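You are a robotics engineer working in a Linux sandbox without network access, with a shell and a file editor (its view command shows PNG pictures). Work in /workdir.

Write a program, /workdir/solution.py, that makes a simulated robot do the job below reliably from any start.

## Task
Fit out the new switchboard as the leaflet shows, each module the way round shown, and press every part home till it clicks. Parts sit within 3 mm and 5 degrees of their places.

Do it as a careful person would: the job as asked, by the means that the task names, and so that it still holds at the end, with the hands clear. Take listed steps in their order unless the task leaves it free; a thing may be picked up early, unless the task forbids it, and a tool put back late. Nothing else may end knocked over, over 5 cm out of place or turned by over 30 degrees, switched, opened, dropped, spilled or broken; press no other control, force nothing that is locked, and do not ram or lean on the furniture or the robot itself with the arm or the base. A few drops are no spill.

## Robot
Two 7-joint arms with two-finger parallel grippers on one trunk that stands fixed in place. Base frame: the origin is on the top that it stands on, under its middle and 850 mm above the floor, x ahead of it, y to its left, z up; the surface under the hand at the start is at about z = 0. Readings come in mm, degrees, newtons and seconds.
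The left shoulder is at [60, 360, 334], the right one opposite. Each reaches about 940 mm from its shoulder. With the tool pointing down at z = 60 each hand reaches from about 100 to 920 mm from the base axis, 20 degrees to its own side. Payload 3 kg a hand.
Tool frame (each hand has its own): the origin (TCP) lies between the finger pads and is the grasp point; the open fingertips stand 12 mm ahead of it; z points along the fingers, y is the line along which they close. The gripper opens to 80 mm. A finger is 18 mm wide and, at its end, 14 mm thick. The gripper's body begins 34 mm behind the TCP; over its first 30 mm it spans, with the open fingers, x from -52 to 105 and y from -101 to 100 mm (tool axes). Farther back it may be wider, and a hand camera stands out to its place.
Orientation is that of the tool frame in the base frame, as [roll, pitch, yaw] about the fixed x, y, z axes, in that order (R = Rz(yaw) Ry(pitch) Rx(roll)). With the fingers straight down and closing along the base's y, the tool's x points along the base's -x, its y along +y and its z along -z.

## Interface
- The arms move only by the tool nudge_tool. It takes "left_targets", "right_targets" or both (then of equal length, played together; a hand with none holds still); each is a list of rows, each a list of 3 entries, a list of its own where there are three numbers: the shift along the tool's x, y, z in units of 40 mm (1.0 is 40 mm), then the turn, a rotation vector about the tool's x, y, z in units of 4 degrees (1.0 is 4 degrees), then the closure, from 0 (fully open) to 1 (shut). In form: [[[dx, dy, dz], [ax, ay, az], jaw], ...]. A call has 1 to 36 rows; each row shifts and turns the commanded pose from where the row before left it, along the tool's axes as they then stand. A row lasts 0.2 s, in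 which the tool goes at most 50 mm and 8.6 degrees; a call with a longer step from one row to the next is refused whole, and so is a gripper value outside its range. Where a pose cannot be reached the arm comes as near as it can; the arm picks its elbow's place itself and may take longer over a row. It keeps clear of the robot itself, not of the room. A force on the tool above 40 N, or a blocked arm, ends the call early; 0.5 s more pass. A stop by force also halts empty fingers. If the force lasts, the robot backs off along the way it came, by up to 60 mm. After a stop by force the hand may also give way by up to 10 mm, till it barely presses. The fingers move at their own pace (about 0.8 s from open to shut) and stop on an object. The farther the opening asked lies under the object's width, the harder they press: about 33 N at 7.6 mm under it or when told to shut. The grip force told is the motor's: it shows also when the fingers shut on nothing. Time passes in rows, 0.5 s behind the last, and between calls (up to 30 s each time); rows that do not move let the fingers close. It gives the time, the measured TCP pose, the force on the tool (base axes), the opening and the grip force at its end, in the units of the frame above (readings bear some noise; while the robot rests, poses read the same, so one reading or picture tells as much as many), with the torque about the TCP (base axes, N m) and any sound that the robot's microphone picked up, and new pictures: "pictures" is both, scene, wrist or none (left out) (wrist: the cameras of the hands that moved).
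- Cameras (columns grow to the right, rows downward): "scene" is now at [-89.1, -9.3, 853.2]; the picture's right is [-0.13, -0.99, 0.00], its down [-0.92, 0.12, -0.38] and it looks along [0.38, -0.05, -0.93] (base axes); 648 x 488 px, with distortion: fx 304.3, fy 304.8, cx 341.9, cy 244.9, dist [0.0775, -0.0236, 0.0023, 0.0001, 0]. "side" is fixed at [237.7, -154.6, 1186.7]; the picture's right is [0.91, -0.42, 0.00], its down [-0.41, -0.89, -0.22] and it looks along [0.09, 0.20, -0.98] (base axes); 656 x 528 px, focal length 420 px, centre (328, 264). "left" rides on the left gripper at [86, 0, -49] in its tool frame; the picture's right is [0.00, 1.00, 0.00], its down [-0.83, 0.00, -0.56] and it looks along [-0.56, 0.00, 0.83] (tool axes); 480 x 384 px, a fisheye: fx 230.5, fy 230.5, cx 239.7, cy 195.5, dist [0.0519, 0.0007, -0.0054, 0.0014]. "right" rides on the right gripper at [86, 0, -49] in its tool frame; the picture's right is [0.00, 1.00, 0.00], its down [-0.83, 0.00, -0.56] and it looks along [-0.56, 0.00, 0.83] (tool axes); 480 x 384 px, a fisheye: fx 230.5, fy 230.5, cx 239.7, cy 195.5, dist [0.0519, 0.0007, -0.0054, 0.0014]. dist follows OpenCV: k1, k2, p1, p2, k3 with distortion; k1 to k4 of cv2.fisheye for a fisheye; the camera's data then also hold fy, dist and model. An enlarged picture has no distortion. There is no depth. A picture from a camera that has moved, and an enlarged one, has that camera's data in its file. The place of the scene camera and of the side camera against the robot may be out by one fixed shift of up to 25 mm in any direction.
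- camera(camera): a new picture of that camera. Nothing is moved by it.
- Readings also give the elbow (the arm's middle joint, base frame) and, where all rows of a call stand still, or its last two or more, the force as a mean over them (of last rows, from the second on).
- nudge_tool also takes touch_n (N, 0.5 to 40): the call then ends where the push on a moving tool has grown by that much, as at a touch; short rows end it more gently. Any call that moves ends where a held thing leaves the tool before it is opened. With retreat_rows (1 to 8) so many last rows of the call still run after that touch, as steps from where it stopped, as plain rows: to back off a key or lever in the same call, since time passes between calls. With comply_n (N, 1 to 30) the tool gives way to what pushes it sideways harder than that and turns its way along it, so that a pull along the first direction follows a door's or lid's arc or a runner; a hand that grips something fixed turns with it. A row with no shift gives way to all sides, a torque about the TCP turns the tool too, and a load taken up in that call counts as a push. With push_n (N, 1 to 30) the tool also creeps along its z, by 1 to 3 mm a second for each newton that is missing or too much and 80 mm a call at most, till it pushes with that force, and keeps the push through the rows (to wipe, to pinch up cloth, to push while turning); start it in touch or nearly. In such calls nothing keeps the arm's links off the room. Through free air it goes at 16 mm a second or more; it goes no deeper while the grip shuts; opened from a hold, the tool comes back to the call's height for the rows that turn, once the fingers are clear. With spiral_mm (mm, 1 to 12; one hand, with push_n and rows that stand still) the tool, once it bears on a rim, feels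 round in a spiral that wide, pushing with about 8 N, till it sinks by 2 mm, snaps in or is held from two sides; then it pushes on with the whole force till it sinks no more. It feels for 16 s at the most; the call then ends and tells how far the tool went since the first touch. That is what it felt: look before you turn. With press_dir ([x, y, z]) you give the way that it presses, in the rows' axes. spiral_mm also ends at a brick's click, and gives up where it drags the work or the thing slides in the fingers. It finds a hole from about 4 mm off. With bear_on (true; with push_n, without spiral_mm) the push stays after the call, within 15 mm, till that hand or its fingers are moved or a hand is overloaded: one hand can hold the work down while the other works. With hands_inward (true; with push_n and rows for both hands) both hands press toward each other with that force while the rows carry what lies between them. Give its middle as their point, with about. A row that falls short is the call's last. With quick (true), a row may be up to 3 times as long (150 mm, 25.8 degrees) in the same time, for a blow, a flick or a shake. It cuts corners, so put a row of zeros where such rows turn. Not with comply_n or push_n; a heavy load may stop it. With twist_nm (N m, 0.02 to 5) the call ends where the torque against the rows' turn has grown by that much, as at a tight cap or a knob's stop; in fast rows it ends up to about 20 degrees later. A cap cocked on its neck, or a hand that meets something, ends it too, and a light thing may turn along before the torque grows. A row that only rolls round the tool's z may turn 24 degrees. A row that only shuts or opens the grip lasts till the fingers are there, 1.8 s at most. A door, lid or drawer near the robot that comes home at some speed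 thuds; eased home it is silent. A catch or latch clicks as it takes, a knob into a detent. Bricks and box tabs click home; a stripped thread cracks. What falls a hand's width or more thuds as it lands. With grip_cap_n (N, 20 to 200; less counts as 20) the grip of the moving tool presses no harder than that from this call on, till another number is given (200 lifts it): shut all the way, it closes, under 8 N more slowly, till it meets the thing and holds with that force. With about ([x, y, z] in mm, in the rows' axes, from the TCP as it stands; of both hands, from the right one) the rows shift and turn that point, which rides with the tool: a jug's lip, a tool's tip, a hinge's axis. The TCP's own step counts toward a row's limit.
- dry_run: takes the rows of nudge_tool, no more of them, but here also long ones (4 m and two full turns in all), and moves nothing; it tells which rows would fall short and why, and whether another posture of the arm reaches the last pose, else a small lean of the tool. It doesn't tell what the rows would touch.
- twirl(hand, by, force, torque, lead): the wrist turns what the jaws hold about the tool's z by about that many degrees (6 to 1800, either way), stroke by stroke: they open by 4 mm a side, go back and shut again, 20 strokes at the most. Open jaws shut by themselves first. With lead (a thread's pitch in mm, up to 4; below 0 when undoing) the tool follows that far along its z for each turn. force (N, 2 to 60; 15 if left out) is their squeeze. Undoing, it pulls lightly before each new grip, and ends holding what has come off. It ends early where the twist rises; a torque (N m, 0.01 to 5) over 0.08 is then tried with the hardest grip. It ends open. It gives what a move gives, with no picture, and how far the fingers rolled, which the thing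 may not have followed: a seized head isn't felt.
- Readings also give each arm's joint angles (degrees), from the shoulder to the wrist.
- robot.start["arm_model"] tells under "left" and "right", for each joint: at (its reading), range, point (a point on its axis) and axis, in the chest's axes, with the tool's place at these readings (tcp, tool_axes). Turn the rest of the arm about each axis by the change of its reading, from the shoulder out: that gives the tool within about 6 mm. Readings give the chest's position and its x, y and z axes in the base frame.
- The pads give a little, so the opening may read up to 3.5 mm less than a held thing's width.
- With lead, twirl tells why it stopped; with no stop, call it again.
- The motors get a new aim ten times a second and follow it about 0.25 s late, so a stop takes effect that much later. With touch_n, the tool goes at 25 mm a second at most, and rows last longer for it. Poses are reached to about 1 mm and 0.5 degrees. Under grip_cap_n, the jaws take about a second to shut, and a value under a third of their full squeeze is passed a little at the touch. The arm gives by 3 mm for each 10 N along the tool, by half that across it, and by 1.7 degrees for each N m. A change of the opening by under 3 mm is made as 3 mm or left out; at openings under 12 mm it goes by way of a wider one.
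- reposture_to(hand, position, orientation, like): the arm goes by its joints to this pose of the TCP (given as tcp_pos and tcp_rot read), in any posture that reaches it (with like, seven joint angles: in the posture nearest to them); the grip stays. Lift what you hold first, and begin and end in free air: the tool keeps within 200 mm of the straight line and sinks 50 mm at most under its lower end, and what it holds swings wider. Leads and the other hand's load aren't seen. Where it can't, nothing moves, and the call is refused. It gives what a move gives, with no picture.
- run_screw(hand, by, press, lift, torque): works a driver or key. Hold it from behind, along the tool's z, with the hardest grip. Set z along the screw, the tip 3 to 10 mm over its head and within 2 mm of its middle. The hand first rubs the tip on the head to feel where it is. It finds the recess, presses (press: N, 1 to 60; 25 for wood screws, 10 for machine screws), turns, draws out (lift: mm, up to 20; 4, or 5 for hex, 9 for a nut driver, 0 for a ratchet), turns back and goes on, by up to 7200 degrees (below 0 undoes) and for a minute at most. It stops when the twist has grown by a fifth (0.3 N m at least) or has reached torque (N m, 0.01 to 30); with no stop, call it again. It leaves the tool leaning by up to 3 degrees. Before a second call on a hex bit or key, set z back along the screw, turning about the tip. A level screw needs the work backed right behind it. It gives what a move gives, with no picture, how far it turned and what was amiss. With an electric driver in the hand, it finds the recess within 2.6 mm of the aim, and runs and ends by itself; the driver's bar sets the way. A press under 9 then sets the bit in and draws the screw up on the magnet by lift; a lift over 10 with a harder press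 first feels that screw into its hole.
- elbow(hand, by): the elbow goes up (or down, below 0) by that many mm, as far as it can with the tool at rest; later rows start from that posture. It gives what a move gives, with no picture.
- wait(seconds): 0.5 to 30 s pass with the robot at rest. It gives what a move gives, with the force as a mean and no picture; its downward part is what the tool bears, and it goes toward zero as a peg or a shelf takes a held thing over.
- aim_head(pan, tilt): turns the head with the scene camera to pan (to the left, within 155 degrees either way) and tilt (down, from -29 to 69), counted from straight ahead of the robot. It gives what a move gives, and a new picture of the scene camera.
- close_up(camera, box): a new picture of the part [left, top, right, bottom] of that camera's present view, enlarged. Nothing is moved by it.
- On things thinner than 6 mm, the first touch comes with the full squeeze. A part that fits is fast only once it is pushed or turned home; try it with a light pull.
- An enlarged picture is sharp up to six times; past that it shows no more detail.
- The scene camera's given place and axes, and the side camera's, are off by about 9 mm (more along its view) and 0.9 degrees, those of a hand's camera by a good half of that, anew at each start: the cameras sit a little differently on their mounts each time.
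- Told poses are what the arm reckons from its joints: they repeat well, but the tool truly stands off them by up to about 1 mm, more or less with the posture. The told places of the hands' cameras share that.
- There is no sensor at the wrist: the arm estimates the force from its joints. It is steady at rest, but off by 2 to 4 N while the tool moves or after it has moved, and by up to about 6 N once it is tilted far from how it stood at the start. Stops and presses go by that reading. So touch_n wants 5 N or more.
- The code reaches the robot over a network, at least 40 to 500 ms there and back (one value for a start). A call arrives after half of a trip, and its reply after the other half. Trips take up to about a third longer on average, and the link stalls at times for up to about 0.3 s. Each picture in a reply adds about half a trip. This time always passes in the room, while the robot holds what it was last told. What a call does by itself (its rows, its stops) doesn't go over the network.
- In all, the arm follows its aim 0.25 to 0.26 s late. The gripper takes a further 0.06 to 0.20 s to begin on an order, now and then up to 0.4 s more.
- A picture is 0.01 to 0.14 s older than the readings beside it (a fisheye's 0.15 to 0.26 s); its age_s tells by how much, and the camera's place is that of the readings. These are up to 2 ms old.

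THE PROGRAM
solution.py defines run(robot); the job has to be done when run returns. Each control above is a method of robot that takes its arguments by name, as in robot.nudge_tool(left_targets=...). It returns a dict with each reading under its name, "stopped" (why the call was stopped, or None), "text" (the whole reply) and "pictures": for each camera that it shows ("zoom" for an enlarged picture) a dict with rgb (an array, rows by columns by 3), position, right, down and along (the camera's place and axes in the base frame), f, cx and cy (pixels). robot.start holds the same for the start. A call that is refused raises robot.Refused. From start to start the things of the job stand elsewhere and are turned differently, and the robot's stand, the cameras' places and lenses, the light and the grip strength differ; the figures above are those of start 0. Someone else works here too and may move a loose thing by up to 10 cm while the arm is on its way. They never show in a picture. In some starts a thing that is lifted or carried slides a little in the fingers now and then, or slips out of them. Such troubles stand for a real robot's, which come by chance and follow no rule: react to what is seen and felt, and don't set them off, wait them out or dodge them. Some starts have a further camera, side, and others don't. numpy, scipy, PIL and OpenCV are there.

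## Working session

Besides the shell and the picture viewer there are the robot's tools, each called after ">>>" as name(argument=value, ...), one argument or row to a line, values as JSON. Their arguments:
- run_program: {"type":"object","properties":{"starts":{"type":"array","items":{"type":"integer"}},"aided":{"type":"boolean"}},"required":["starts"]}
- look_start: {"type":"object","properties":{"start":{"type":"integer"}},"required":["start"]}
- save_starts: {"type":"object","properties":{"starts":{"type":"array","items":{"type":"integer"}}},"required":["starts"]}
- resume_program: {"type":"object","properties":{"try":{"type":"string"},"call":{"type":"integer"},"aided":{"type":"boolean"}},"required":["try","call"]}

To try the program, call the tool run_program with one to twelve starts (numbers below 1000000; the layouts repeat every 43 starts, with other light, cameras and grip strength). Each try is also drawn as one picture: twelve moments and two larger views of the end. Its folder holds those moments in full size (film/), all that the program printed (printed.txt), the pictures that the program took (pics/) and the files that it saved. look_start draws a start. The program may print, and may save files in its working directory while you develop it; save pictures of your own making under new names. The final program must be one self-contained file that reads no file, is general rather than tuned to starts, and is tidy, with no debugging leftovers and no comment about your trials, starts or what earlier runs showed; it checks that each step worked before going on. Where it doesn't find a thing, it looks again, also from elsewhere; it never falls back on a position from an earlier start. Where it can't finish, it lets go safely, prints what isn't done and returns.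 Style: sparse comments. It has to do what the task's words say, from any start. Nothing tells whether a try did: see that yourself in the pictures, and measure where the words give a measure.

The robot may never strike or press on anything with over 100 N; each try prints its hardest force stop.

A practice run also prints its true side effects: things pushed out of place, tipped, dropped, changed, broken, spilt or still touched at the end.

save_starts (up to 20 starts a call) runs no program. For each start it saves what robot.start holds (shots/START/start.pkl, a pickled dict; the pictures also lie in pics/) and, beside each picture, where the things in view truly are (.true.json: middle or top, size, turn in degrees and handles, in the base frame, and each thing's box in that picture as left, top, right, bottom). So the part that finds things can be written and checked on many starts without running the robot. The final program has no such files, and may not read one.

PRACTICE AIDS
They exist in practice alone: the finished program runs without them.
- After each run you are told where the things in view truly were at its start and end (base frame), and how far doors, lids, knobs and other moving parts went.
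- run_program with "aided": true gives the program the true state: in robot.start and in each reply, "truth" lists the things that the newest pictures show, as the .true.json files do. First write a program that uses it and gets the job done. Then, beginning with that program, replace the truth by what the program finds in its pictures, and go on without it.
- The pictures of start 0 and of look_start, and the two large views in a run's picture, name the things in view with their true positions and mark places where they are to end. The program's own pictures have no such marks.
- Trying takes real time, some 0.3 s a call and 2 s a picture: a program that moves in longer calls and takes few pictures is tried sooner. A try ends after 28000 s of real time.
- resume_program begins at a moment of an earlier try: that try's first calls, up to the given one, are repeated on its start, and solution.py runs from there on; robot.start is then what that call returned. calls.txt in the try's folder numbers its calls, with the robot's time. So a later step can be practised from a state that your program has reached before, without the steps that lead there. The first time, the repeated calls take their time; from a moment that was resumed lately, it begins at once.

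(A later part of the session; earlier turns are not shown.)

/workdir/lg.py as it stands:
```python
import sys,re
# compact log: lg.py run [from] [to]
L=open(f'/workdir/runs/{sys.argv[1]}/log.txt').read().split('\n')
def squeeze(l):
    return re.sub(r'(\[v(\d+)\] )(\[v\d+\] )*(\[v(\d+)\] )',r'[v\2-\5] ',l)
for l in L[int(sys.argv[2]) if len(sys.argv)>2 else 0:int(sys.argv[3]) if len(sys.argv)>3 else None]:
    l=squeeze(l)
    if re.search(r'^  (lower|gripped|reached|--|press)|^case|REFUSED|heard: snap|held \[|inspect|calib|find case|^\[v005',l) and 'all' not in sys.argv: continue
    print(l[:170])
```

>>> run_program(
  starts=[86,87,88,90,91,93,96,99,101,104],
)

```text
start 86: the program ran to its end; ended at 1431 s after 722 calls; force stops 1, the hardest at 40 N; side effects: none; picture: runs/043_start86/film.png
truly, at the start (base frame, mm): switchboard case middle [229.0, -115.0, 18.0], turned -139.0 degrees; black rocker middle [239.0, 285.0, 23.0], turned -90.0 degrees; black rocker middle [239.0, 365.0, 23.0], turned -90.0 degrees; blue bell push middle [239.0, 165.0, 23.0], turned -90.0 degrees; blank module middle [239.0, 245.0, 21.0], turned -90.0 degrees; fan regulator middle [313.0, 265.0, 25.0], turned -90.0 degrees; white outlet module middle [313.0, 185.0, 21.0], turned -90.0 degrees; black rocker middle [239.0, 205.0, 23.0], turned -90.0 degrees; red lamp rocker middle [239.0, 325.0, 23.0], turned -90.0 degrees; grey outlet module middle [313.0, 345.0, 21.0], turned -90.0 degrees; black fan knob middle [379.0, 265.0, 12.0], turned -90.0 degrees; green safety cap middle [379.0, 345.0, 17.0], turned -90.0 degrees; cover plate middle [298.0, -448.0, 20.0], turned -95.0 degrees; orange safety cap middle [379.0, 185.0, 17.0], turned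 -90.0 degrees; right socket switch middle [638.0, 244.0, 211.0], turned to -7.0 degrees (shut -7.0, open 7.0); left socket switch middle [638.0, 268.0, 209.0], turned to -7.0 degrees (shut -7.0, open 7.0)
truly, at the end (base frame, mm): switchboard case middle [232.0, -122.0, 18.0], turned -139.0 degrees; black rocker middle [220.0, -91.0, 31.0], turned -139.0 degrees; black rocker middle [279.0, -124.0, 31.0], turned -139.0 degrees; blue bell push middle [262.0, -139.0, 31.0], turned -139.0 degrees; blank module middle [245.0, -153.0, 29.0], turned -139.0 degrees; fan regulator middle [219.0, -175.0, 33.0], turned -139.0 degrees; white outlet module middle [245.0, -68.0, 29.0], turned -139.0 degrees; black rocker middle [296.0, -109.0, 31.0], turned -139.0 degrees; red lamp rocker middle [203.0, -105.0, 31.0], turned -139.0 degrees; grey outlet module middle [177.0, -127.0, 29.0], turned -139.0 degrees; black fan knob middle [219.0, -175.0, 53.0], turned -138.0 degrees; green safety cap middle [245.0, -68.0, 50.0], turned -139.0 degrees; cover plate middle [232.0, -122.0, 40.0], turned -139.0 degrees; orange safety cap middle [177.0, -127.0, 50.0], turned -139.0 degrees; kettle lid middle [416.0, -766.0, 185.0], turned to -0.0 degrees (shut 0.0, open 80.0); ceiling light switch middle [638.0, 324.0, 265.0], turned to 7.0 degrees (shut -7.0, open 7.0)
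truly, parts that move: right socket switch turns from -7 (shut) to 7 (open) degrees: -7 at the start, -7 to -7 on the way, -7 at the end; left socket switch turns from -7 (shut) to 7 (open) degrees: -7 at the start, -7 to -7 on the way, -7 at the end; ceiling light switch turns from -7 (shut) to 7 (open) degrees: 7 at the start, 7 to 7 on the way, 7 at the end; kettle lid turns from 0 (shut) to 80 (open) degrees: -0 at the start, -0 to -0 on the way, -0 at the end
Every part has clicked home.

start 87: the program ran to its end; ended at 1156 s after 645 calls; force stops 0; side effects: none; picture: runs/043_start87/film.png
truly, at the start (base frame, mm): switchboard case middle [271.0, 1.0, 18.0], turned -18.0 degrees; black rocker middle [233.0, 335.0, 23.0], turned -90.0 degrees; black rocker middle [233.0, 415.0, 23.0], turned -90.0 degrees; blue bell push middle [234.0, 215.0, 23.0], turned -90.0 degrees; blank module middle [234.0, 295.0, 21.0], turned -90.0 degrees; fan regulator middle [307.0, 315.0, 25.0], turned -90.0 degrees; white outlet module middle [308.0, 235.0, 21.0], turned -90.0 degrees; black rocker middle [234.0, 255.0, 23.0], turned -90.0 degrees; red lamp rocker middle [233.0, 375.0, 23.0], turned -90.0 degrees; grey outlet module middle [307.0, 395.0, 21.0], turned -90.0 degrees; black fan knob middle [373.0, 315.0, 12.0], turned -90.0 degrees; green safety cap middle [373.0, 395.0, 17.0], turned -90.0 degrees; cover plate middle [252.0, -345.0, 20.0], turned -82.0 degrees; orange safety cap middle [374.0, 235.0, 17.0], turned -90.0 degrees; ceiling light switch middle [638.0, 374.0, 265.0], turned to 7.0 degrees (shut -7.0, open 7.0); sink light switch middle [638.0, 350.0, 268.0], turned to -7.0 degrees (shut -7.0, open 7.0)
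truly, at the end (base frame, mm): switchboard case middle [272.0, 2.0, 18.0], turned -18.0 degrees; black rocker middle [251.0, -25.0, 31.0], turned -18.0 degrees; black rocker middle [228.0, 50.0, 32.0], turned -18.0 degrees; blue bell push middle [271.0, 35.0, 31.0], turned -19.0 degrees; blank module middle [292.0, 28.0, 29.0], turned -19.0 degrees; fan regulator middle [324.0, 18.0, 33.0], turned -18.0 degrees; white outlet module middle [219.0, -15.0, 29.0], turned -19.0 degrees; black rocker middle [250.0, 43.0, 31.0], turned -18.0 degrees; red lamp rocker middle [272.0, -33.0, 31.0], turned -18.0 degrees; grey outlet module middle [304.0, -43.0, 29.0], turned -18.0 degrees; black fan knob middle [324.0, 18.0, 53.0], turned -18.0 degrees; green safety cap middle [219.0, -15.0, 50.0], turned -18.0 degrees; cover plate middle [272.0, 2.0, 40.0], turned -18.0 degrees; orange safety cap middle [304.0, -43.0, 50.0], turned -18.0 degrees; ceiling light switch middle [638.0, 374.0, 265.0], turned to 7.0 degrees (shut -7.0, open 7.0); kettle lid middle [419.0, -796.0, 185.0], turned to -0.0 degrees (shut 0.0, open 80.0)
truly, parts that move: ceiling light switch turns from -7 (shut) to 7 (open) degrees: 7 at the start, 7 to 7 on the way, 7 at the end; sink light switch turns from -7 (shut) to 7 (open) degrees: -7 at the start, -7 to -7 on the way, -7 at the end; right socket switch turns from -7 (shut) to 7 (open) degrees: -7 at the start, -7 to -7 on the way, -7 at the end; left socket switch turns from -7 (shut) to 7 (open) degrees: -7 at the start, -7 to -7 on the way, -7 at the end; kettle lid turns from 0 (shut) to 80 (open) degrees: -0 at the start, -0 to -0 on the way, -0 at the end
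Every part has clicked home.

start 88: the program ran to its end; ended at 1080 s after 659 calls; force stops 0; side effects: none; picture: runs/043_start88/film.png
truly, at the start (base frame, mm): switchboard case middle [219.0, 32.0, 18.0], turned -115.0 degrees; black rocker middle [239.0, 385.0, 23.0], turned -90.0 degrees; black rocker middle [239.0, 465.0, 23.0], turned -90.0 degrees; blue bell push middle [239.0, 265.0, 23.0], turned -90.0 degrees; blank module middle [239.0, 345.0, 21.0], turned -90.0 degrees; fan regulator middle [313.0, 365.0, 25.0], turned -90.0 degrees; white outlet module middle [313.0, 285.0, 21.0], turned -90.0 degrees; black rocker middle [239.0, 305.0, 23.0], turned -90.0 degrees; red lamp rocker middle [239.0, 425.0, 23.0], turned -90.0 degrees; grey outlet module middle [313.0, 445.0, 21.0], turned -90.0 degrees; black fan knob middle [379.0, 365.0, 12.0], turned -90.0 degrees; green safety cap middle [379.0, 445.0, 17.0], turned -90.0 degrees; cover plate middle [250.0, -337.0, 20.0], turned -96.0 degrees; orange safety cap middle [379.0, 285.0, 17.0], turned -90.0 degrees; ceiling light switch middle [638.0, 424.0, 265.0], turned to 7.0 degrees (shut -7.0, open 7.0); sink light switch middle [638.0, 400.0, 268.0], turned to -7.0 degrees (shut -7.0, open 7.0)
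truly, at the end (base frame, mm): switchboard case middle [220.0, 31.0, 18.0], turned -115.0 degrees; black rocker middle [263.0, 47.0, 31.0], turned -115.0 degrees; black rocker middle [273.0, 68.0, 31.0], turned -115.0 degrees; blue bell push middle [254.0, 27.0, 31.0], turned -115.0 degrees; blank module middle [244.0, 7.0, 29.0], turned -115.0 degrees; fan regulator middle [229.0, -24.0, 33.0], turned -115.0 degrees; white outlet module middle [210.0, 85.0, 29.0], turned -115.0 degrees; black rocker middle [196.0, 54.0, 31.0], turned -115.0 degrees; red lamp rocker middle [186.0, 34.0, 31.0], turned -115.0 degrees; grey outlet module middle [171.0, 4.0, 29.0], turned -115.0 degrees; black fan knob middle [229.0, -24.0, 53.0], turned -115.0 degrees; green safety cap middle [210.0, 85.0, 50.0], turned -115.0 degrees; cover plate middle [220.0, 31.0, 40.0], turned -115.0 degrees; orange safety cap middle [171.0, 4.0, 50.0], turned -115.0 degrees; ceiling light switch middle [638.0, 424.0, 265.0], turned to 7.0 degrees (shut -7.0, open 7.0); kettle lid middle [479.0, -668.0, 185.0], turned to -0.0 degrees (shut 0.0, open 80.0)
truly, parts that move: ceiling light switch turns from -7 (shut) to 7 (open) degrees: 7 at the start, 7 to 7 on the way, 7 at the end; sink light switch turns from -7 (shut) to 7 (open) degrees: -7 at the start, -7 to -7 on the way, -7 at the end; right socket switch turns from -7 (shut) to 7 (open) degrees: -7 at the start, -7 to -7 on the way, -7 at the end; left socket switch turns from -7 (shut) to 7 (open) degrees: -7 at the start, -7 to -7 on the way, -7 at the end; kettle lid turns from 0 (shut) to 80 (open) degrees: -0 at the start, -0 to -0 on the way, -0 at the end
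Every part has clicked home.

start 90: the program ran to its end; ended at 1405 s after 664 calls; force stops 0; side effects: none; picture: runs/043_start90/film.png
truly, at the start (base frame, mm): switchboard case middle [251.0, -4.0, 18.0], turned 33.0 degrees; black rocker middle [234.0, 343.0, 23.0], turned -88.0 degrees; black rocker middle [232.0, 423.0, 23.0], turned -88.0 degrees; blue bell push middle [238.0, 223.0, 23.0], turned -88.0 degrees; blank module middle [236.0, 303.0, 21.0], turned -88.0 degrees; fan regulator middle [297.0, 337.0, 25.0], turned -11.0 degrees; white outlet module middle [312.0, 246.0, 21.0], turned -88.0 degrees; black rocker middle [237.0, 263.0, 23.0], turned -88.0 degrees; red lamp rocker middle [233.0, 383.0, 23.0], turned -88.0 degrees; grey outlet module middle [306.0, 406.0, 21.0], turned -88.0 degrees; black fan knob middle [375.0, 328.0, 12.0], turned -88.0 degrees; green safety cap middle [372.0, 408.0, 17.0], turned -88.0 degrees; cover plate middle [272.0, -359.0, 20.0], turned -69.0 degrees; orange safety cap middle [378.0, 248.0, 17.0], turned -88.0 degrees; sink light switch middle [638.0, 350.0, 268.0], turned to -7.0 degrees (shut -7.0, open 7.0); ceiling light switch middle [638.0, 374.0, 265.0], turned to 7.0 degrees (shut -7.0, open 7.0)
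truly, at the end (base frame, mm): switchboard case middle [250.0, -5.0, 18.0], turned 33.0 degrees; black rocker middle [258.0, -37.0, 31.0], turned 33.0 degrees; black rocker middle [185.0, -8.0, 31.0], turned 33.0 degrees; blue bell push middle [223.0, 16.0, 31.0], turned 33.0 degrees; blank module middle [242.0, 29.0, 29.0], turned 33.0 degrees; fan regulator middle [270.0, 47.0, 33.0], turned 33.0 degrees; white outlet module middle [230.0, -56.0, 29.0], turned 33.0 degrees; black rocker middle [204.0, 4.0, 31.0], turned 33.0 degrees; red lamp rocker middle [277.0, -26.0, 31.0], turned 33.0 degrees; grey outlet module middle [305.0, -7.0, 29.0], turned 33.0 degrees; black fan knob middle [270.0, 47.0, 53.0], turned 33.0 degrees; green safety cap middle [230.0, -56.0, 50.0], turned 33.0 degrees; cover plate middle [250.0, -5.0, 40.0], turned 33.0 degrees; orange safety cap middle [305.0, -7.0, 50.0], turned 33.0 degrees; kettle lid middle [461.0, -745.0, 185.0], turned to -0.0 degrees (shut 0.0, open 80.0); ceiling light switch middle [638.0, 374.0, 265.0], turned to 7.0 degrees (shut -7.0, open 7.0)
truly, parts that move: sink light switch turns from -7 (shut) to 7 (open) degrees: -7 at the start, -7 to -7 on the way, -7 at the end; ceiling light switch turns from -7 (shut) to 7 (open) degrees: 7 at the start, 7 to 7 on the way, 7 at the end; right socket switch turns from -7 (shut) to 7 (open) degrees: -7 at the start, -7 to -7 on the way, -7 at the end; left socket switch turns from -7 (shut) to 7 (open) degrees: -7 at the start, -7 to -7 on the way, -7 at the end; kettle lid turns from 0 (shut) to 80 (open) degrees: -0 at the start, -0 to -0 on the way, -0 at the end
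Every part has clicked home.

start 91: the program ran to its end; ended at 1657 s after 782 calls; force stops 0; side effects: none; picture: runs/043_start91/film.png
truly, at the start (base frame, mm): switchboard case middle [262.0, -23.0, 18.0], turned 77.0 degrees; black rocker middle [230.0, 328.0, 23.0], turned -91.0 degrees; black rocker middle [232.0, 408.0, 23.0], turned -91.0 degrees; blue bell push middle [228.0, 208.0, 23.0], turned -91.0 degrees; blank module middle [230.0, 288.0, 21.0], turned -91.0 degrees; fan regulator middle [304.0, 306.0, 25.0], turned -91.0 degrees; white outlet module middle [302.0, 226.0, 21.0], turned -91.0 degrees; black rocker middle [229.0, 248.0, 23.0], turned -91.0 degrees; red lamp rocker middle [231.0, 368.0, 23.0], turned -91.0 degrees; grey outlet module middle [294.0, 398.0, 21.0], turned -96.0 degrees; black fan knob middle [370.0, 305.0, 12.0], turned -91.0 degrees; green safety cap middle [372.0, 385.0, 17.0], turned -91.0 degrees; cover plate middle [347.0, -392.0, 20.0], turned -92.0 degrees; orange safety cap middle [368.0, 225.0, 17.0], turned -91.0 degrees; ceiling light switch middle [638.0, 374.0, 265.0], turned to 7.0 degrees (shut -7.0, open 7.0); sink light switch middle [638.0, 350.0, 268.0], turned to -7.0 degrees (shut -7.0, open 7.0)
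truly, at the end (base frame, mm): switchboard case middle [262.0, -24.0, 18.0], turned 77.0 degrees; black rocker middle [291.0, -43.0, 31.0], turned 77.0 degrees; black rocker middle [218.0, -72.0, 31.0], turned 77.0 degrees; blue bell push middle [229.0, -28.0, 31.0], turned 77.0 degrees; blank module middle [233.0, -6.0, 29.0], turned 77.0 degrees; fan regulator middle [241.0, 27.0, 33.0], turned 77.0 degrees; white outlet module middle [283.0, -75.0, 29.0], turned 77.0 degrees; black rocker middle [223.0, -50.0, 31.0], turned 77.0 degrees; red lamp rocker middle [296.0, -21.0, 31.0], turned 77.0 degrees; grey outlet module middle [304.0, 12.0, 29.0], turned 77.0 degrees; black fan knob middle [241.0, 27.0, 53.0], turned 78.0 degrees; green safety cap middle [283.0, -75.0, 50.0], turned 77.0 degrees; cover plate middle [262.0, -24.0, 40.0], turned 77.0 degrees; orange safety cap middle [304.0, 12.0, 50.0], turned 77.0 degrees; kettle lid middle [444.0, -716.0, 185.0], turned to -0.0 degrees (shut 0.0, open 80.0); ceiling light switch middle [638.0, 374.0, 265.0], turned to 7.0 degrees (shut -7.0, open 7.0)
truly, parts that move: ceiling light switch turns from -7 (shut) to 7 (open) degrees: 7 at the start, 7 to 7 on the way, 7 at the end; sink light switch turns from -7 (shut) to 7 (open) degrees: -7 at the start, -7 to -7 on the way, -7 at the end; right socket switch turns from -7 (shut) to 7 (open) degrees: -7 at the start, -7 to -7 on the way, -7 at the end; left socket switch turns from -7 (shut) to 7 (open) degrees: -7 at the start, -7 to -7 on the way, -7 at the end; kettle lid turns from 0 (shut) to 80 (open) degrees: -0 at the start, -0 to -0 on the way, -0 at the end
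install: the part slipped out of the fingers
Every part has clicked home.

start 93: the program ran to its end; ended at 1404 s after 809 calls; force stops 1, the hardest at 62 N; side effects: none; picture: runs/043_start93/film.png
truly, at the start (base frame, mm): switchboard case middle [226.0, -3.0, 18.0], turned 133.0 degrees; black rocker middle [239.0, 335.0, 23.0], turned -90.0 degrees; black rocker middle [239.0, 415.0, 23.0], turned -90.0 degrees; blue bell push middle [239.0, 215.0, 23.0], turned -90.0 degrees; blank module middle [239.0, 295.0, 21.0], turned -90.0 degrees; fan regulator middle [313.0, 315.0, 25.0], turned -90.0 degrees; white outlet module middle [313.0, 235.0, 21.0], turned -90.0 degrees; black rocker middle [239.0, 255.0, 23.0], turned -90.0 degrees; red lamp rocker middle [239.0, 375.0, 23.0], turned -90.0 degrees; grey outlet module middle [313.0, 395.0, 21.0], turned -90.0 degrees; black fan knob middle [379.0, 315.0, 12.0], turned -90.0 degrees; green safety cap middle [379.0, 395.0, 17.0], turned -90.0 degrees; cover plate middle [284.0, -330.0, 20.0], turned -93.0 degrees; orange safety cap middle [379.0, 235.0, 17.0], turned -90.0 degrees; ceiling light switch middle [638.0, 374.0, 265.0], turned to 7.0 degrees (shut -7.0, open 7.0); sink light switch middle [638.0, 350.0, 268.0], turned to -7.0 degrees (shut -7.0, open 7.0)
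truly, at the end (base frame, mm): switchboard case middle [226.0, -4.0, 18.0], turned 133.0 degrees; black rocker middle [256.0, 9.0, 31.0], turned 133.0 degrees; black rocker middle [225.0, -51.0, 32.0], turned 133.0 degrees; blue bell push middle [209.0, -34.0, 31.0], turned 133.0 degrees; blank module middle [194.0, -17.0, 29.0], turned 132.0 degrees; fan regulator middle [172.0, 7.0, 33.0], turned 132.0 degrees; white outlet module middle [280.0, -15.0, 29.0], turned 132.0 degrees; black rocker middle [240.0, -67.0, 32.0], turned 133.0 degrees; red lamp rocker middle [241.0, 26.0, 31.0], turned 133.0 degrees; grey outlet module middle [219.0, 51.0, 29.0], turned 133.0 degrees; black fan knob middle [172.0, 7.0, 53.0], turned 134.0 degrees; green safety cap middle [280.0, -15.0, 50.0], turned 132.0 degrees; cover plate middle [226.0, -4.0, 40.0], turned 133.0 degrees; orange safety cap middle [219.0, 51.0, 50.0], turned 132.0 degrees; ceiling light switch middle [638.0, 374.0, 265.0], turned to 7.0 degrees (shut -7.0, open 7.0); sink light switch middle [638.0, 350.0, 268.0], turned to -7.0 degrees (shut -7.0, open 7.0)
truly, parts that move: ceiling light switch turns from -7 (shut) to 7 (open) degrees: 7 at the start, 7 to 7 on the way, 7 at the end; sink light switch turns from -7 (shut) to 7 (open) degrees: -7 at the start, -7 to -7 on the way, -7 at the end; right socket switch turns from -7 (shut) to 7 (open) degrees: -7 at the start, -7 to -7 on the way, -7 at the end; left socket switch turns from -7 (shut) to 7 (open) degrees: -7 at the start, -7 to -7 on the way, -7 at the end
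install: the case is not where it was
Every part has clicked home.

start 96: the program ran to its end; ended at 1135 s after 693 calls; force stops 1, the hardest at 40 N; side effects: none; picture: runs/043_start96/film.png
truly, at the start (base frame, mm): switchboard case middle [253.0, 13.0, 18.0], turned 146.0 degrees; black rocker middle [233.0, 347.0, 23.0], turned -91.0 degrees; black rocker middle [234.0, 427.0, 23.0], turned -91.0 degrees; blue bell push middle [232.0, 227.0, 23.0], turned -91.0 degrees; blank module middle [232.0, 307.0, 21.0], turned -91.0 degrees; fan regulator middle [307.0, 327.0, 25.0], turned -91.0 degrees; white outlet module middle [306.0, 247.0, 21.0], turned -91.0 degrees; black rocker middle [232.0, 267.0, 23.0], turned -91.0 degrees; red lamp rocker middle [233.0, 387.0, 23.0], turned -91.0 degrees; grey outlet module middle [307.0, 407.0, 21.0], turned -91.0 degrees; black fan knob middle [373.0, 326.0, 12.0], turned -91.0 degrees; green safety cap middle [373.0, 406.0, 17.0], turned -91.0 degrees; cover plate middle [283.0, -383.0, 20.0], turned -82.0 degrees; orange safety cap middle [372.0, 246.0, 17.0], turned -91.0 degrees; ceiling light switch middle [638.0, 374.0, 265.0], turned to 7.0 degrees (shut -7.0, open 7.0); sink light switch middle [638.0, 350.0, 268.0], turned to -7.0 degrees (shut -7.0, open 7.0)
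truly, at the end (base frame, mm): switchboard case middle [252.0, 10.0, 18.0], turned 146.0 degrees; black rocker middle [262.0, -36.0, 31.0], turned 146.0 degrees; black rocker middle [280.0, -49.0, 31.0], turned 146.0 degrees; blue bell push middle [244.0, -23.0, 31.0], turned 145.0 degrees; blank module middle [225.0, -11.0, 29.0], turned 145.0 degrees; fan regulator middle [197.0, 9.0, 33.0], turned 146.0 degrees; white outlet module middle [308.0, 11.0, 29.0], turned 146.0 degrees; black rocker middle [280.0, 30.0, 31.0], turned 145.0 degrees; red lamp rocker middle [261.0, 43.0, 31.0], turned 146.0 degrees; grey outlet module middle [233.0, 62.0, 29.0], turned 146.0 degrees; black fan knob middle [197.0, 9.0, 53.0], turned 145.0 degrees; green safety cap middle [308.0, 11.0, 50.0], turned 146.0 degrees; cover plate middle [252.0, 10.0, 40.0], turned 145.0 degrees; orange safety cap middle [233.0, 62.0, 50.0], turned 146.0 degrees; kettle lid middle [421.0, -710.0, 185.0], turned to -0.0 degrees (shut 0.0, open 80.0); ceiling light switch middle [638.0, 374.0, 265.0], turned to 7.0 degrees (shut -7.0, open 7.0)
truly, parts that move: ceiling light switch turns from -7 (shut) to 7 (open) degrees: 7 at the start, 7 to 7 on the way, 7 at the end; sink light switch turns from -7 (shut) to 7 (open) degrees: -7 at the start, -7 to -7 on the way, -7 at the end; right socket switch turns from -7 (shut) to 7 (open) degrees: -7 at the start, -7 to -7 on the way, -7 at the end; kettle lid turns from 0 (shut) to 80 (open) degrees: -0 at the start, -0 to -0 on the way, -0 at the end; kettle switch turns from 0 (shut) to 12 (open) degrees: -0 at the start, -0 to -0 on the way, -0 at the end
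install: the left arm finds no way to [233. 266.  73.]
Every part has clicked home.

start 99: the program ran to its end; ended at 1029 s after 677 calls; force stops 0; side effects: none; picture: runs/043_start99/film.png
truly, at the start (base frame, mm): switchboard case middle [266.0, -26.0, 18.0], turned -136.0 degrees; black rocker middle [229.0, 334.0, 23.0], turned -86.0 degrees; black rocker middle [224.0, 413.0, 23.0], turned -86.0 degrees; blue bell push middle [236.0, 214.0, 23.0], turned -86.0 degrees; blank module middle [232.0, 294.0, 21.0], turned -86.0 degrees; fan regulator middle [312.0, 326.0, 25.0], turned -163.0 degrees; white outlet module middle [309.0, 238.0, 21.0], turned -86.0 degrees; black rocker middle [234.0, 254.0, 23.0], turned -86.0 degrees; red lamp rocker middle [227.0, 373.0, 23.0], turned -86.0 degrees; grey outlet module middle [299.0, 398.0, 21.0], turned -86.0 degrees; black fan knob middle [370.0, 322.0, 12.0], turned -86.0 degrees; green safety cap middle [365.0, 402.0, 17.0], turned -86.0 degrees; cover plate middle [343.0, -394.0, 20.0], turned -87.0 degrees; orange safety cap middle [375.0, 242.0, 17.0], turned -86.0 degrees; ceiling light switch middle [638.0, 374.0, 265.0], turned to 7.0 degrees (shut -7.0, open 7.0); sink light switch middle [638.0, 350.0, 268.0], turned to -7.0 degrees (shut -7.0, open 7.0)
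truly, at the end (base frame, mm): switchboard case middle [267.0, -27.0, 18.0], turned -136.0 degrees; black rocker middle [253.0, 3.0, 31.0], turned -136.0 degrees; black rocker middle [330.0, -11.0, 31.0], turned -136.0 degrees; blue bell push middle [297.0, -42.0, 31.0], turned -135.0 degrees; blank module middle [281.0, -58.0, 29.0], turned -136.0 degrees; fan regulator middle [257.0, -81.0, 33.0], turned -137.0 degrees; white outlet module middle [277.0, 27.0, 29.0], turned -136.0 degrees; black rocker middle [314.0, -27.0, 31.0], turned -136.0 degrees; red lamp rocker middle [237.0, -12.0, 31.0], turned -136.0 degrees; grey outlet module middle [212.0, -35.0, 29.0], turned -136.0 degrees; black fan knob middle [257.0, -81.0, 53.0], turned -136.0 degrees; green safety cap middle [277.0, 27.0, 50.0], turned -136.0 degrees; cover plate middle [267.0, -27.0, 40.0], turned -136.0 degrees; orange safety cap middle [212.0, -35.0, 50.0], turned -136.0 degrees; ceiling light switch middle [638.0, 374.0, 265.0], turned to 7.0 degrees (shut -7.0, open 7.0); kettle lid middle [462.0, -767.0, 185.0], turned to -0.0 degrees (shut 0.0, open 80.0)
truly, parts that move: ceiling light switch turns from -7 (shut) to 7 (open) degrees: 7 at the start, 7 to 7 on the way, 7 at the end; sink light switch turns from -7 (shut) to 7 (open) degrees: -7 at the start, -7 to -7 on the way, -7 at the end; right socket switch turns from -7 (shut) to 7 (open) degrees: -7 at the start, -7 to -7 on the way, -7 at the end; kettle lid turns from 0 (shut) to 80 (open) degrees: -0 at the start, -0 to -0 on the way, -0 at the end
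Every part has clicked home.

start 101: the program ran to its end; ended at 966 s after 653 calls; force stops 0; side effects: none; picture: runs/043_start101/film.png
truly, at the start (base frame, mm): switchboard case middle [303.0, -53.0, 18.0], turned -102.0 degrees; black rocker middle [229.0, 279.0, 23.0], turned -89.0 degrees; black rocker middle [227.0, 359.0, 23.0], turned -89.0 degrees; blue bell push middle [231.0, 159.0, 23.0], turned -89.0 degrees; blank module middle [229.0, 239.0, 21.0], turned -89.0 degrees; fan regulator middle [303.0, 260.0, 25.0], turned -89.0 degrees; white outlet module middle [304.0, 180.0, 21.0], turned -89.0 degrees; black rocker middle [230.0, 199.0, 23.0], turned -89.0 degrees; red lamp rocker middle [228.0, 319.0, 23.0], turned -89.0 degrees; grey outlet module middle [302.0, 340.0, 21.0], turned -89.0 degrees; black fan knob middle [369.0, 262.0, 12.0], turned -89.0 degrees; green safety cap middle [368.0, 342.0, 17.0], turned -89.0 degrees; cover plate middle [300.0, -381.0, 20.0], turned -90.0 degrees; orange safety cap middle [370.0, 182.0, 17.0], turned -89.0 degrees; sink light switch middle [638.0, 300.0, 268.0], turned to -7.0 degrees (shut -7.0, open 7.0); ceiling light switch middle [638.0, 324.0, 265.0], turned to 7.0 degrees (shut -7.0, open 7.0)
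truly, at the end (base frame, mm): switchboard case middle [306.0, -57.0, 18.0], turned -102.0 degrees; black rocker middle [278.0, -39.0, 31.0], turned -102.0 degrees; black rocker middle [345.0, -31.0, 31.0], turned -102.0 degrees; blue bell push middle [340.0, -53.0, 31.0], turned -102.0 degrees; blank module middle [336.0, -75.0, 29.0], turned -102.0 degrees; fan regulator middle [328.0, -107.0, 33.0], turned -103.0 degrees; white outlet module middle [285.0, -6.0, 29.0], turned -102.0 degrees; black rocker middle [350.0, -9.0, 31.0], turned -102.0 degrees; red lamp rocker middle [273.0, -61.0, 31.0], turned -102.0 degrees; grey outlet module middle [266.0, -94.0, 29.0], turned -102.0 degrees; black fan knob middle [328.0, -107.0, 53.0], turned -102.0 degrees; green safety cap middle [285.0, -6.0, 50.0], turned -102.0 degrees; cover plate middle [306.0, -57.0, 40.0], turned -102.0 degrees; orange safety cap middle [266.0, -94.0, 50.0], turned -103.0 degrees; kettle lid middle [430.0, -771.0, 185.0], turned to -0.0 degrees (shut 0.0, open 80.0); ceiling light switch middle [638.0, 324.0, 265.0], turned to 7.0 degrees (shut -7.0, open 7.0)
truly, parts that move: sink light switch turns from -7 (shut) to 7 (open) degrees: -7 at the start, -7 to -7 on the way, -7 at the end; ceiling light switch turns from -7 (shut) to 7 (open) degrees: 7 at the start, 7 to 7 on the way, 7 at the end; right socket switch turns from -7 (shut) to 7 (open) degrees: -7 at the start, -7 to -7 on the way, -7 at the end; left socket switch turns from -7 (shut) to 7 (open) degrees: -7 at the start, -7 to -7 on the way, -7 at the end; kettle lid turns from 0 (shut) to 80 (open) degrees: -0 at the start, -0 to -0 on the way, -0 at the end
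Every part has clicked home.

start 104: the program ran to its end; ended at 1083 s after 687 calls; force stops 0; side effects: none; picture: runs/043_start104/film.png
truly, at the start (base frame, mm): switchboard case middle [246.0, -85.0, 18.0], turned 121.0 degrees; black rocker middle [242.0, 348.0, 23.0], turned -92.0 degrees; black rocker middle [244.0, 428.0, 23.0], turned -92.0 degrees; blue bell push middle [238.0, 228.0, 23.0], turned -92.0 degrees; blank module middle [241.0, 308.0, 21.0], turned -92.0 degrees; fan regulator middle [309.0, 319.0, 25.0], turned -101.0 degrees; white outlet module middle [313.0, 246.0, 21.0], turned -92.0 degrees; black rocker middle [240.0, 268.0, 23.0], turned -92.0 degrees; red lamp rocker middle [243.0, 388.0, 23.0], turned -92.0 degrees; grey outlet module middle [321.0, 396.0, 21.0], turned -102.0 degrees; black fan knob middle [381.0, 324.0, 12.0], turned -92.0 degrees; green safety cap middle [383.0, 404.0, 17.0], turned -92.0 degrees; cover plate middle [315.0, -387.0, 20.0], turned -83.0 degrees; orange safety cap middle [379.0, 244.0, 17.0], turned -92.0 degrees; right socket switch middle [638.0, 294.0, 211.0], turned to -7.0 degrees (shut -7.0, open 7.0); left socket switch middle [638.0, 318.0, 209.0], turned to -7.0 degrees (shut -7.0, open 7.0)
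truly, at the end (base frame, mm): switchboard case middle [248.0, -87.0, 18.0], turned 121.0 degrees; black rocker middle [281.0, -80.0, 31.0], turned 121.0 degrees; black rocker middle [237.0, -133.0, 31.0], turned 121.0 degrees; blue bell push middle [226.0, -113.0, 31.0], turned 121.0 degrees; blank module middle [215.0, -94.0, 29.0], turned 121.0 degrees; fan regulator middle [197.0, -65.0, 33.0], turned 122.0 degrees; white outlet module middle [298.0, -109.0, 29.0], turned 121.0 degrees; black rocker middle [249.0, -152.0, 31.0], turned 121.0 degrees; red lamp rocker middle [270.0, -61.0, 31.0], turned 121.0 degrees; grey outlet module middle [252.0, -32.0, 29.0], turned 121.0 degrees; black fan knob middle [197.0, -65.0, 53.0], turned 121.0 degrees; green safety cap middle [298.0, -109.0, 50.0], turned 121.0 degrees; cover plate middle [248.0, -87.0, 40.0], turned 121.0 degrees; orange safety cap middle [252.0, -32.0, 50.0], turned 121.0 degrees; ceiling light switch middle [638.0, 374.0, 265.0], turned to 7.0 degrees (shut -7.0, open 7.0); sink light switch middle [638.0, 350.0, 268.0], turned to -7.0 degrees (shut -7.0, open 7.0)
truly, parts that move: right socket switch turns from -7 (shut) to 7 (open) degrees: -7 at the start, -7 to -7 on the way, -7 at the end; left socket switch turns from -7 (shut) to 7 (open) degrees: -7 at the start, -7 to -7 on the way, -7 at the end; kettle lid turns from 0 (shut) to 80 (open) degrees: -0 at the start, -0 to -0 on the way, -0 at the end; sink light switch turns from -7 (shut) to 7 (open) degrees: -7 at the start, -7 to -7 on the way, -7 at the end; ceiling light switch turns from -7 (shut) to 7 (open) degrees: 7 at the start, 7 to 7 on the way, 7 at the end
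Every part has clicked home.
```

```bash
cd /workdir && ls && python3 sm.py 043 2>&1 | tail -60
```

```text
__pycache__
ba.py
ba2.py
ba3.py
build.sh
cal0.py
chk.py
dbg.py
dev.py
e1.py
e10.py
e11.py
e12.py
e2.py
e3.py
e4.py
e5.py
e6.py
e7.py
e8.py
e9.py
ed1.py
ed10.py
ed11.py
ed12.py
ed13.py
ed14.py
ed15.py
ed16.py
ed2.py
ed3.py
ed4.py
ed5.py
ed6.py
ed7.py
ed8.py
ed9.py
final.py
geo0.py
k1.npy
kin.py
knobs.pk
lg.py
lib0.py
m2.py
mont.py
mounts.pk
o1.txt
o2.txt
p10.py
p11.py
p12.py
p30.py
p31.py
pics
runs
shots
sm.py
solution.py
src
src_bak027
src_bak033
src_bak042
start0
sub.py
t10.py
t11.py
t12.py
t13.py
t14.py
t15.py
t16.py
t17.py
t18.py
t19.py
t2.py
t20.py
t21.py
t22.py
t23.py
t24.py
t25.py
t26.py
t3.py
t30.py
t31.py
t32.py
t33.py
t34.py
t35.py
t4.py
t40.py
t41.py
t42.py
t43.py
t44.py
t45.py
t46.py
t47.py
t48.py
t49.py
t5.py
t50.py
t51.py
t6.py
t7.py
t8.py
t9.py
t_plan.py
truth.py
v
vis0.py
##### 043_start101 END calls 653
   forces 21 27 17 10 21 17 26 23 20 18 20 17 16 | held 0.76-0.94(13) case 0.65-0.90(25) close 0.71-0.96(13) insp 0.56-0.97(13) refused 4
##### 043_start104 END calls 687
   fan regulator [v021] held [ 1.49  0.23  5.03 -0.06 -0.11 -0.14] 0.64 0.77
   fan regulator [v022] held [ 1.21  0.25  5.36  0.01  0.25 -0.17] 0.67 0.77
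   white outlet [v025] held [ 0.13  0.42  2.52  0.06 -2.98 -0.06] 0.77 0.77
   forces 22 15 23 12 23 21 22 15 23 22 23 15 26 | held 0.62-0.93(14) case 0.62-0.81(26) close 0.67-0.97(13) insp 0.57-0.87(13) refused 14
##### 043_start86 END calls 722
   black rocker 0    ! FORCE 85 stopped in row 1 (left hand): the force on the tool passed its limit at 40 N (the readings are from after the stop); the commanded pose is now the measured 
   black rocker [v047] held [ 1.25  0.24  5.06 -0.01  9.04 -0.18] 0.66 0.67
   orange cap 677   reached 7.7 of -1
   orange cap 677    ! 700 [ 177. -126.   64.] w 13.3 [] stopped in row 1 (left hand): it sank and bears again, or is held from two sides; the commanded pose is now the measured one
   orange cap 677   spiral 2.0 [-0.25  0.78  1.98]
   forces 20 25 32 16 29 23 32 24 17 18 28 23 20 | held 0.64-0.87(13) case 0.68-0.84(25) close 0.42-0.93(14) insp 0.62-0.95(13) refused 4
##### 043_start87 END calls 645
   forces 12 22 14 14 24 18 11 12 22 14 22 20 19 | held 0.65-0.86(13) case 0.54-0.87(25) close 0.68-0.94(13) insp 0.51-0.93(13) refused 2
##### 043_start88 END calls 659
   knob 540    ! 579 [230. -24.  74.] w 0.0 ['heard: snap'] stopped in row 5 (left hand): the force on the tool changed by as much as was asked; the commanded pose now lies on the ro
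   orange cap 621    ! 642 [171.   3.  64.] w 13.2 ['heard: snap'] stopped in row 7 (left hand): the force on the tool changed by as much as was asked; the commanded pose now lies on the r
   forces 22 30 20 13 25 24 22 22 20 23 2 19 3 | held 0.77-0.89(13) case 0.60-0.82(25) close 0.70-0.96(13) insp 0.52-0.96(13) refused 8
##### 043_start90 END calls 664
   forces 13 13 15 13 20 22 13 12 19 18 22 25 18 | held 0.66-0.89(13) case 0.62-0.82(25) close 0.69-0.94(13) insp 0.65-0.93(13) refused 4
##### 043_start91 END calls 782
   blank module [v029] held [ 1.46  0.04  6.09 -0.01  9.01  0.1 ] 0.75 0.83
   fan regulator 258    ! 275 [278. 195. 110.] w 0.0 [] stopped (left hand): the held thing left the tool; the commanded pose is now the measured one
   fan regulator 258 PRINT install: the part slipped out of the fingers
   fan regulator 258    ! 276 [278. 195. 110.] w 0.0 [] out of reach
   fan regulator [v050] held [-0.24  0.13  5.25  0.09 -0.23 -0.16] 0.82 0.82
   black rocker [v056] held [-0.41  0.06  4.72 -0.21  8.84  0.01] 0.69 0.74
   green cap 699   reached 4.0 of -1
   forces 14 14 25 11 14 16 14 11 20 18 22 22 17 | held 0.67-0.87(13) case 0.59-0.84(25) close 0.33-0.93(19) insp 0.58-0.94(13) refused 1
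##### 043_start93 END calls 809
   blue bell push 131 PRINT install: the case is not where it was
   fan regulator 238    ! FORCE 274 stopped in row 1 (left hand): the force on the tool passed its limit at 62 N (the readings are from after the stop); the commanded pose is now the measured
   fan regulator 238    ! 274 [171.   7.  58.] w 13.4 ['heard: snap'] stopped in row 1 (left hand): the force on the tool passed its limit at 62 N (the readings are from after the stop); the 
   orange cap 773    ! 793 [219.  51.  63.] w 13.2 ['heard: snap'] stopped in row 7 (left hand): the force on the tool changed by as much as was asked; the commanded pose now lies on the r
   forces 15 12 22 13 4 23 24 16 26 18 26 25 -0 | held 0.69-0.86(15) case 0.43-0.80(27) close 0.65-0.93(13) insp 0.64-0.94(13) refused 4
##### 043_start96 END calls 693
   black rocker 0 PRINT install: the left arm finds no way to [233. 266.  73.]
   black rocker 0    ! FORCE 115 stopped in row 1 (left hand): the force on the tool passed its limit at 40 N (the readings are from after the stop); the commanded pose is now the measured
   black rocker 0    ! 115 [282. -36.  60.] w 0.0 ['heard: snap'] stopped in row 1 (left hand): the force on the tool passed its limit at 40 N (the readings are from after the stop); the c
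   cover plate 476   press 9.5/-0 7.5/0 6.5/8 RUB 6.2/3 4.6/2 3.0/2 1.8/2 1.7/8 1.6/10 1.5/14 1.4/20 0.6/20 CLICK
   forces 18 23 13 9 20 22 17 12 24 20 26 21 37 | held 0.74-0.87(15) case 0.56-0.82(28) close 0.73-0.93(13) insp 0.38-0.95(13) refused 20
##### 043_start99 END calls 677
   forces 25 26 23 14 24 18 24 30 21 16 22 23 11 | held 0.75-0.85(15) case 0.61-0.88(27) close 0.63-0.96(13) insp 0.59-0.96(13) refused 4
```

```bash
cd /workdir && python3 lg.py 043_start93 0 999 all | grep -B12 -A12 FORCE | cut -c1-260 | head -80
```

```text
[v026] close fan regulator [313.73 315.2    4.  ] -90.1 sup 0.80 ev 43 cost 115 hold -90
  lower end [-0.03 -0.   -0.4 ] [-1.9  0.6  3.5]
  gripped 43.6 34.0
  -- over t 393.9 call 260
[v027] held [ 0.48  0.07 -0.69  0.23  0.11 -0.  ] 0.81 0.81
case [ 0.25  1.12 -0.31] 0.58
  lower end [-0.13 -0.08 -0.72] [-0.9 -0.9  1.4]
  reached 13.5 of 14.2
  -- placed t 400.9 call 266
[v028] inspect [ 0.23  0.1   1.58  0.1  -0.26  0.13] 0.88
case [ 0.09 -0.04  0.47] 0.62
  lower end [-0.11 -0.89  3.1 ] [-1.3  0.7  4. ]
   ! FORCE 274 stopped in row 1 (left hand): the force on the tool passed its limit at 62 N (the readings are from after the stop); the commanded pose is now the measured
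   ! 274 [171.   7.  58.] w 13.4 ['heard: snap'] stopped in row 1 (left hand): the force on the tool passed its limit at 62 N (the readings are from after the stop); the 
  press 1.1/3 0.9/12 1.0/4 CLICK
===== white outlet t 412.9 call 276
[v029-038] close white outlet [313.06 235.16   4.  ] -90.2 sup 0.75 ev 37 cost 123 hold 90
  lower end [ 0.04 -0.36 -0.1 ] [0.6 0.8 2.5]
  gripped 43.6 33.5
  -- over t 555.3 call 313
[v039] held [ 0.74  0.08 -0.7   0.17 -0.    0.1 ] 0.84 0.84
case [ 0.33 -0.27  0.19] 0.68
  lower end [ 0.16  0.41 -0.6 ] [-0.6  0.6  2.6]
  reached 13.6 of 14.2
  -- placed t 562.5 call 319
```

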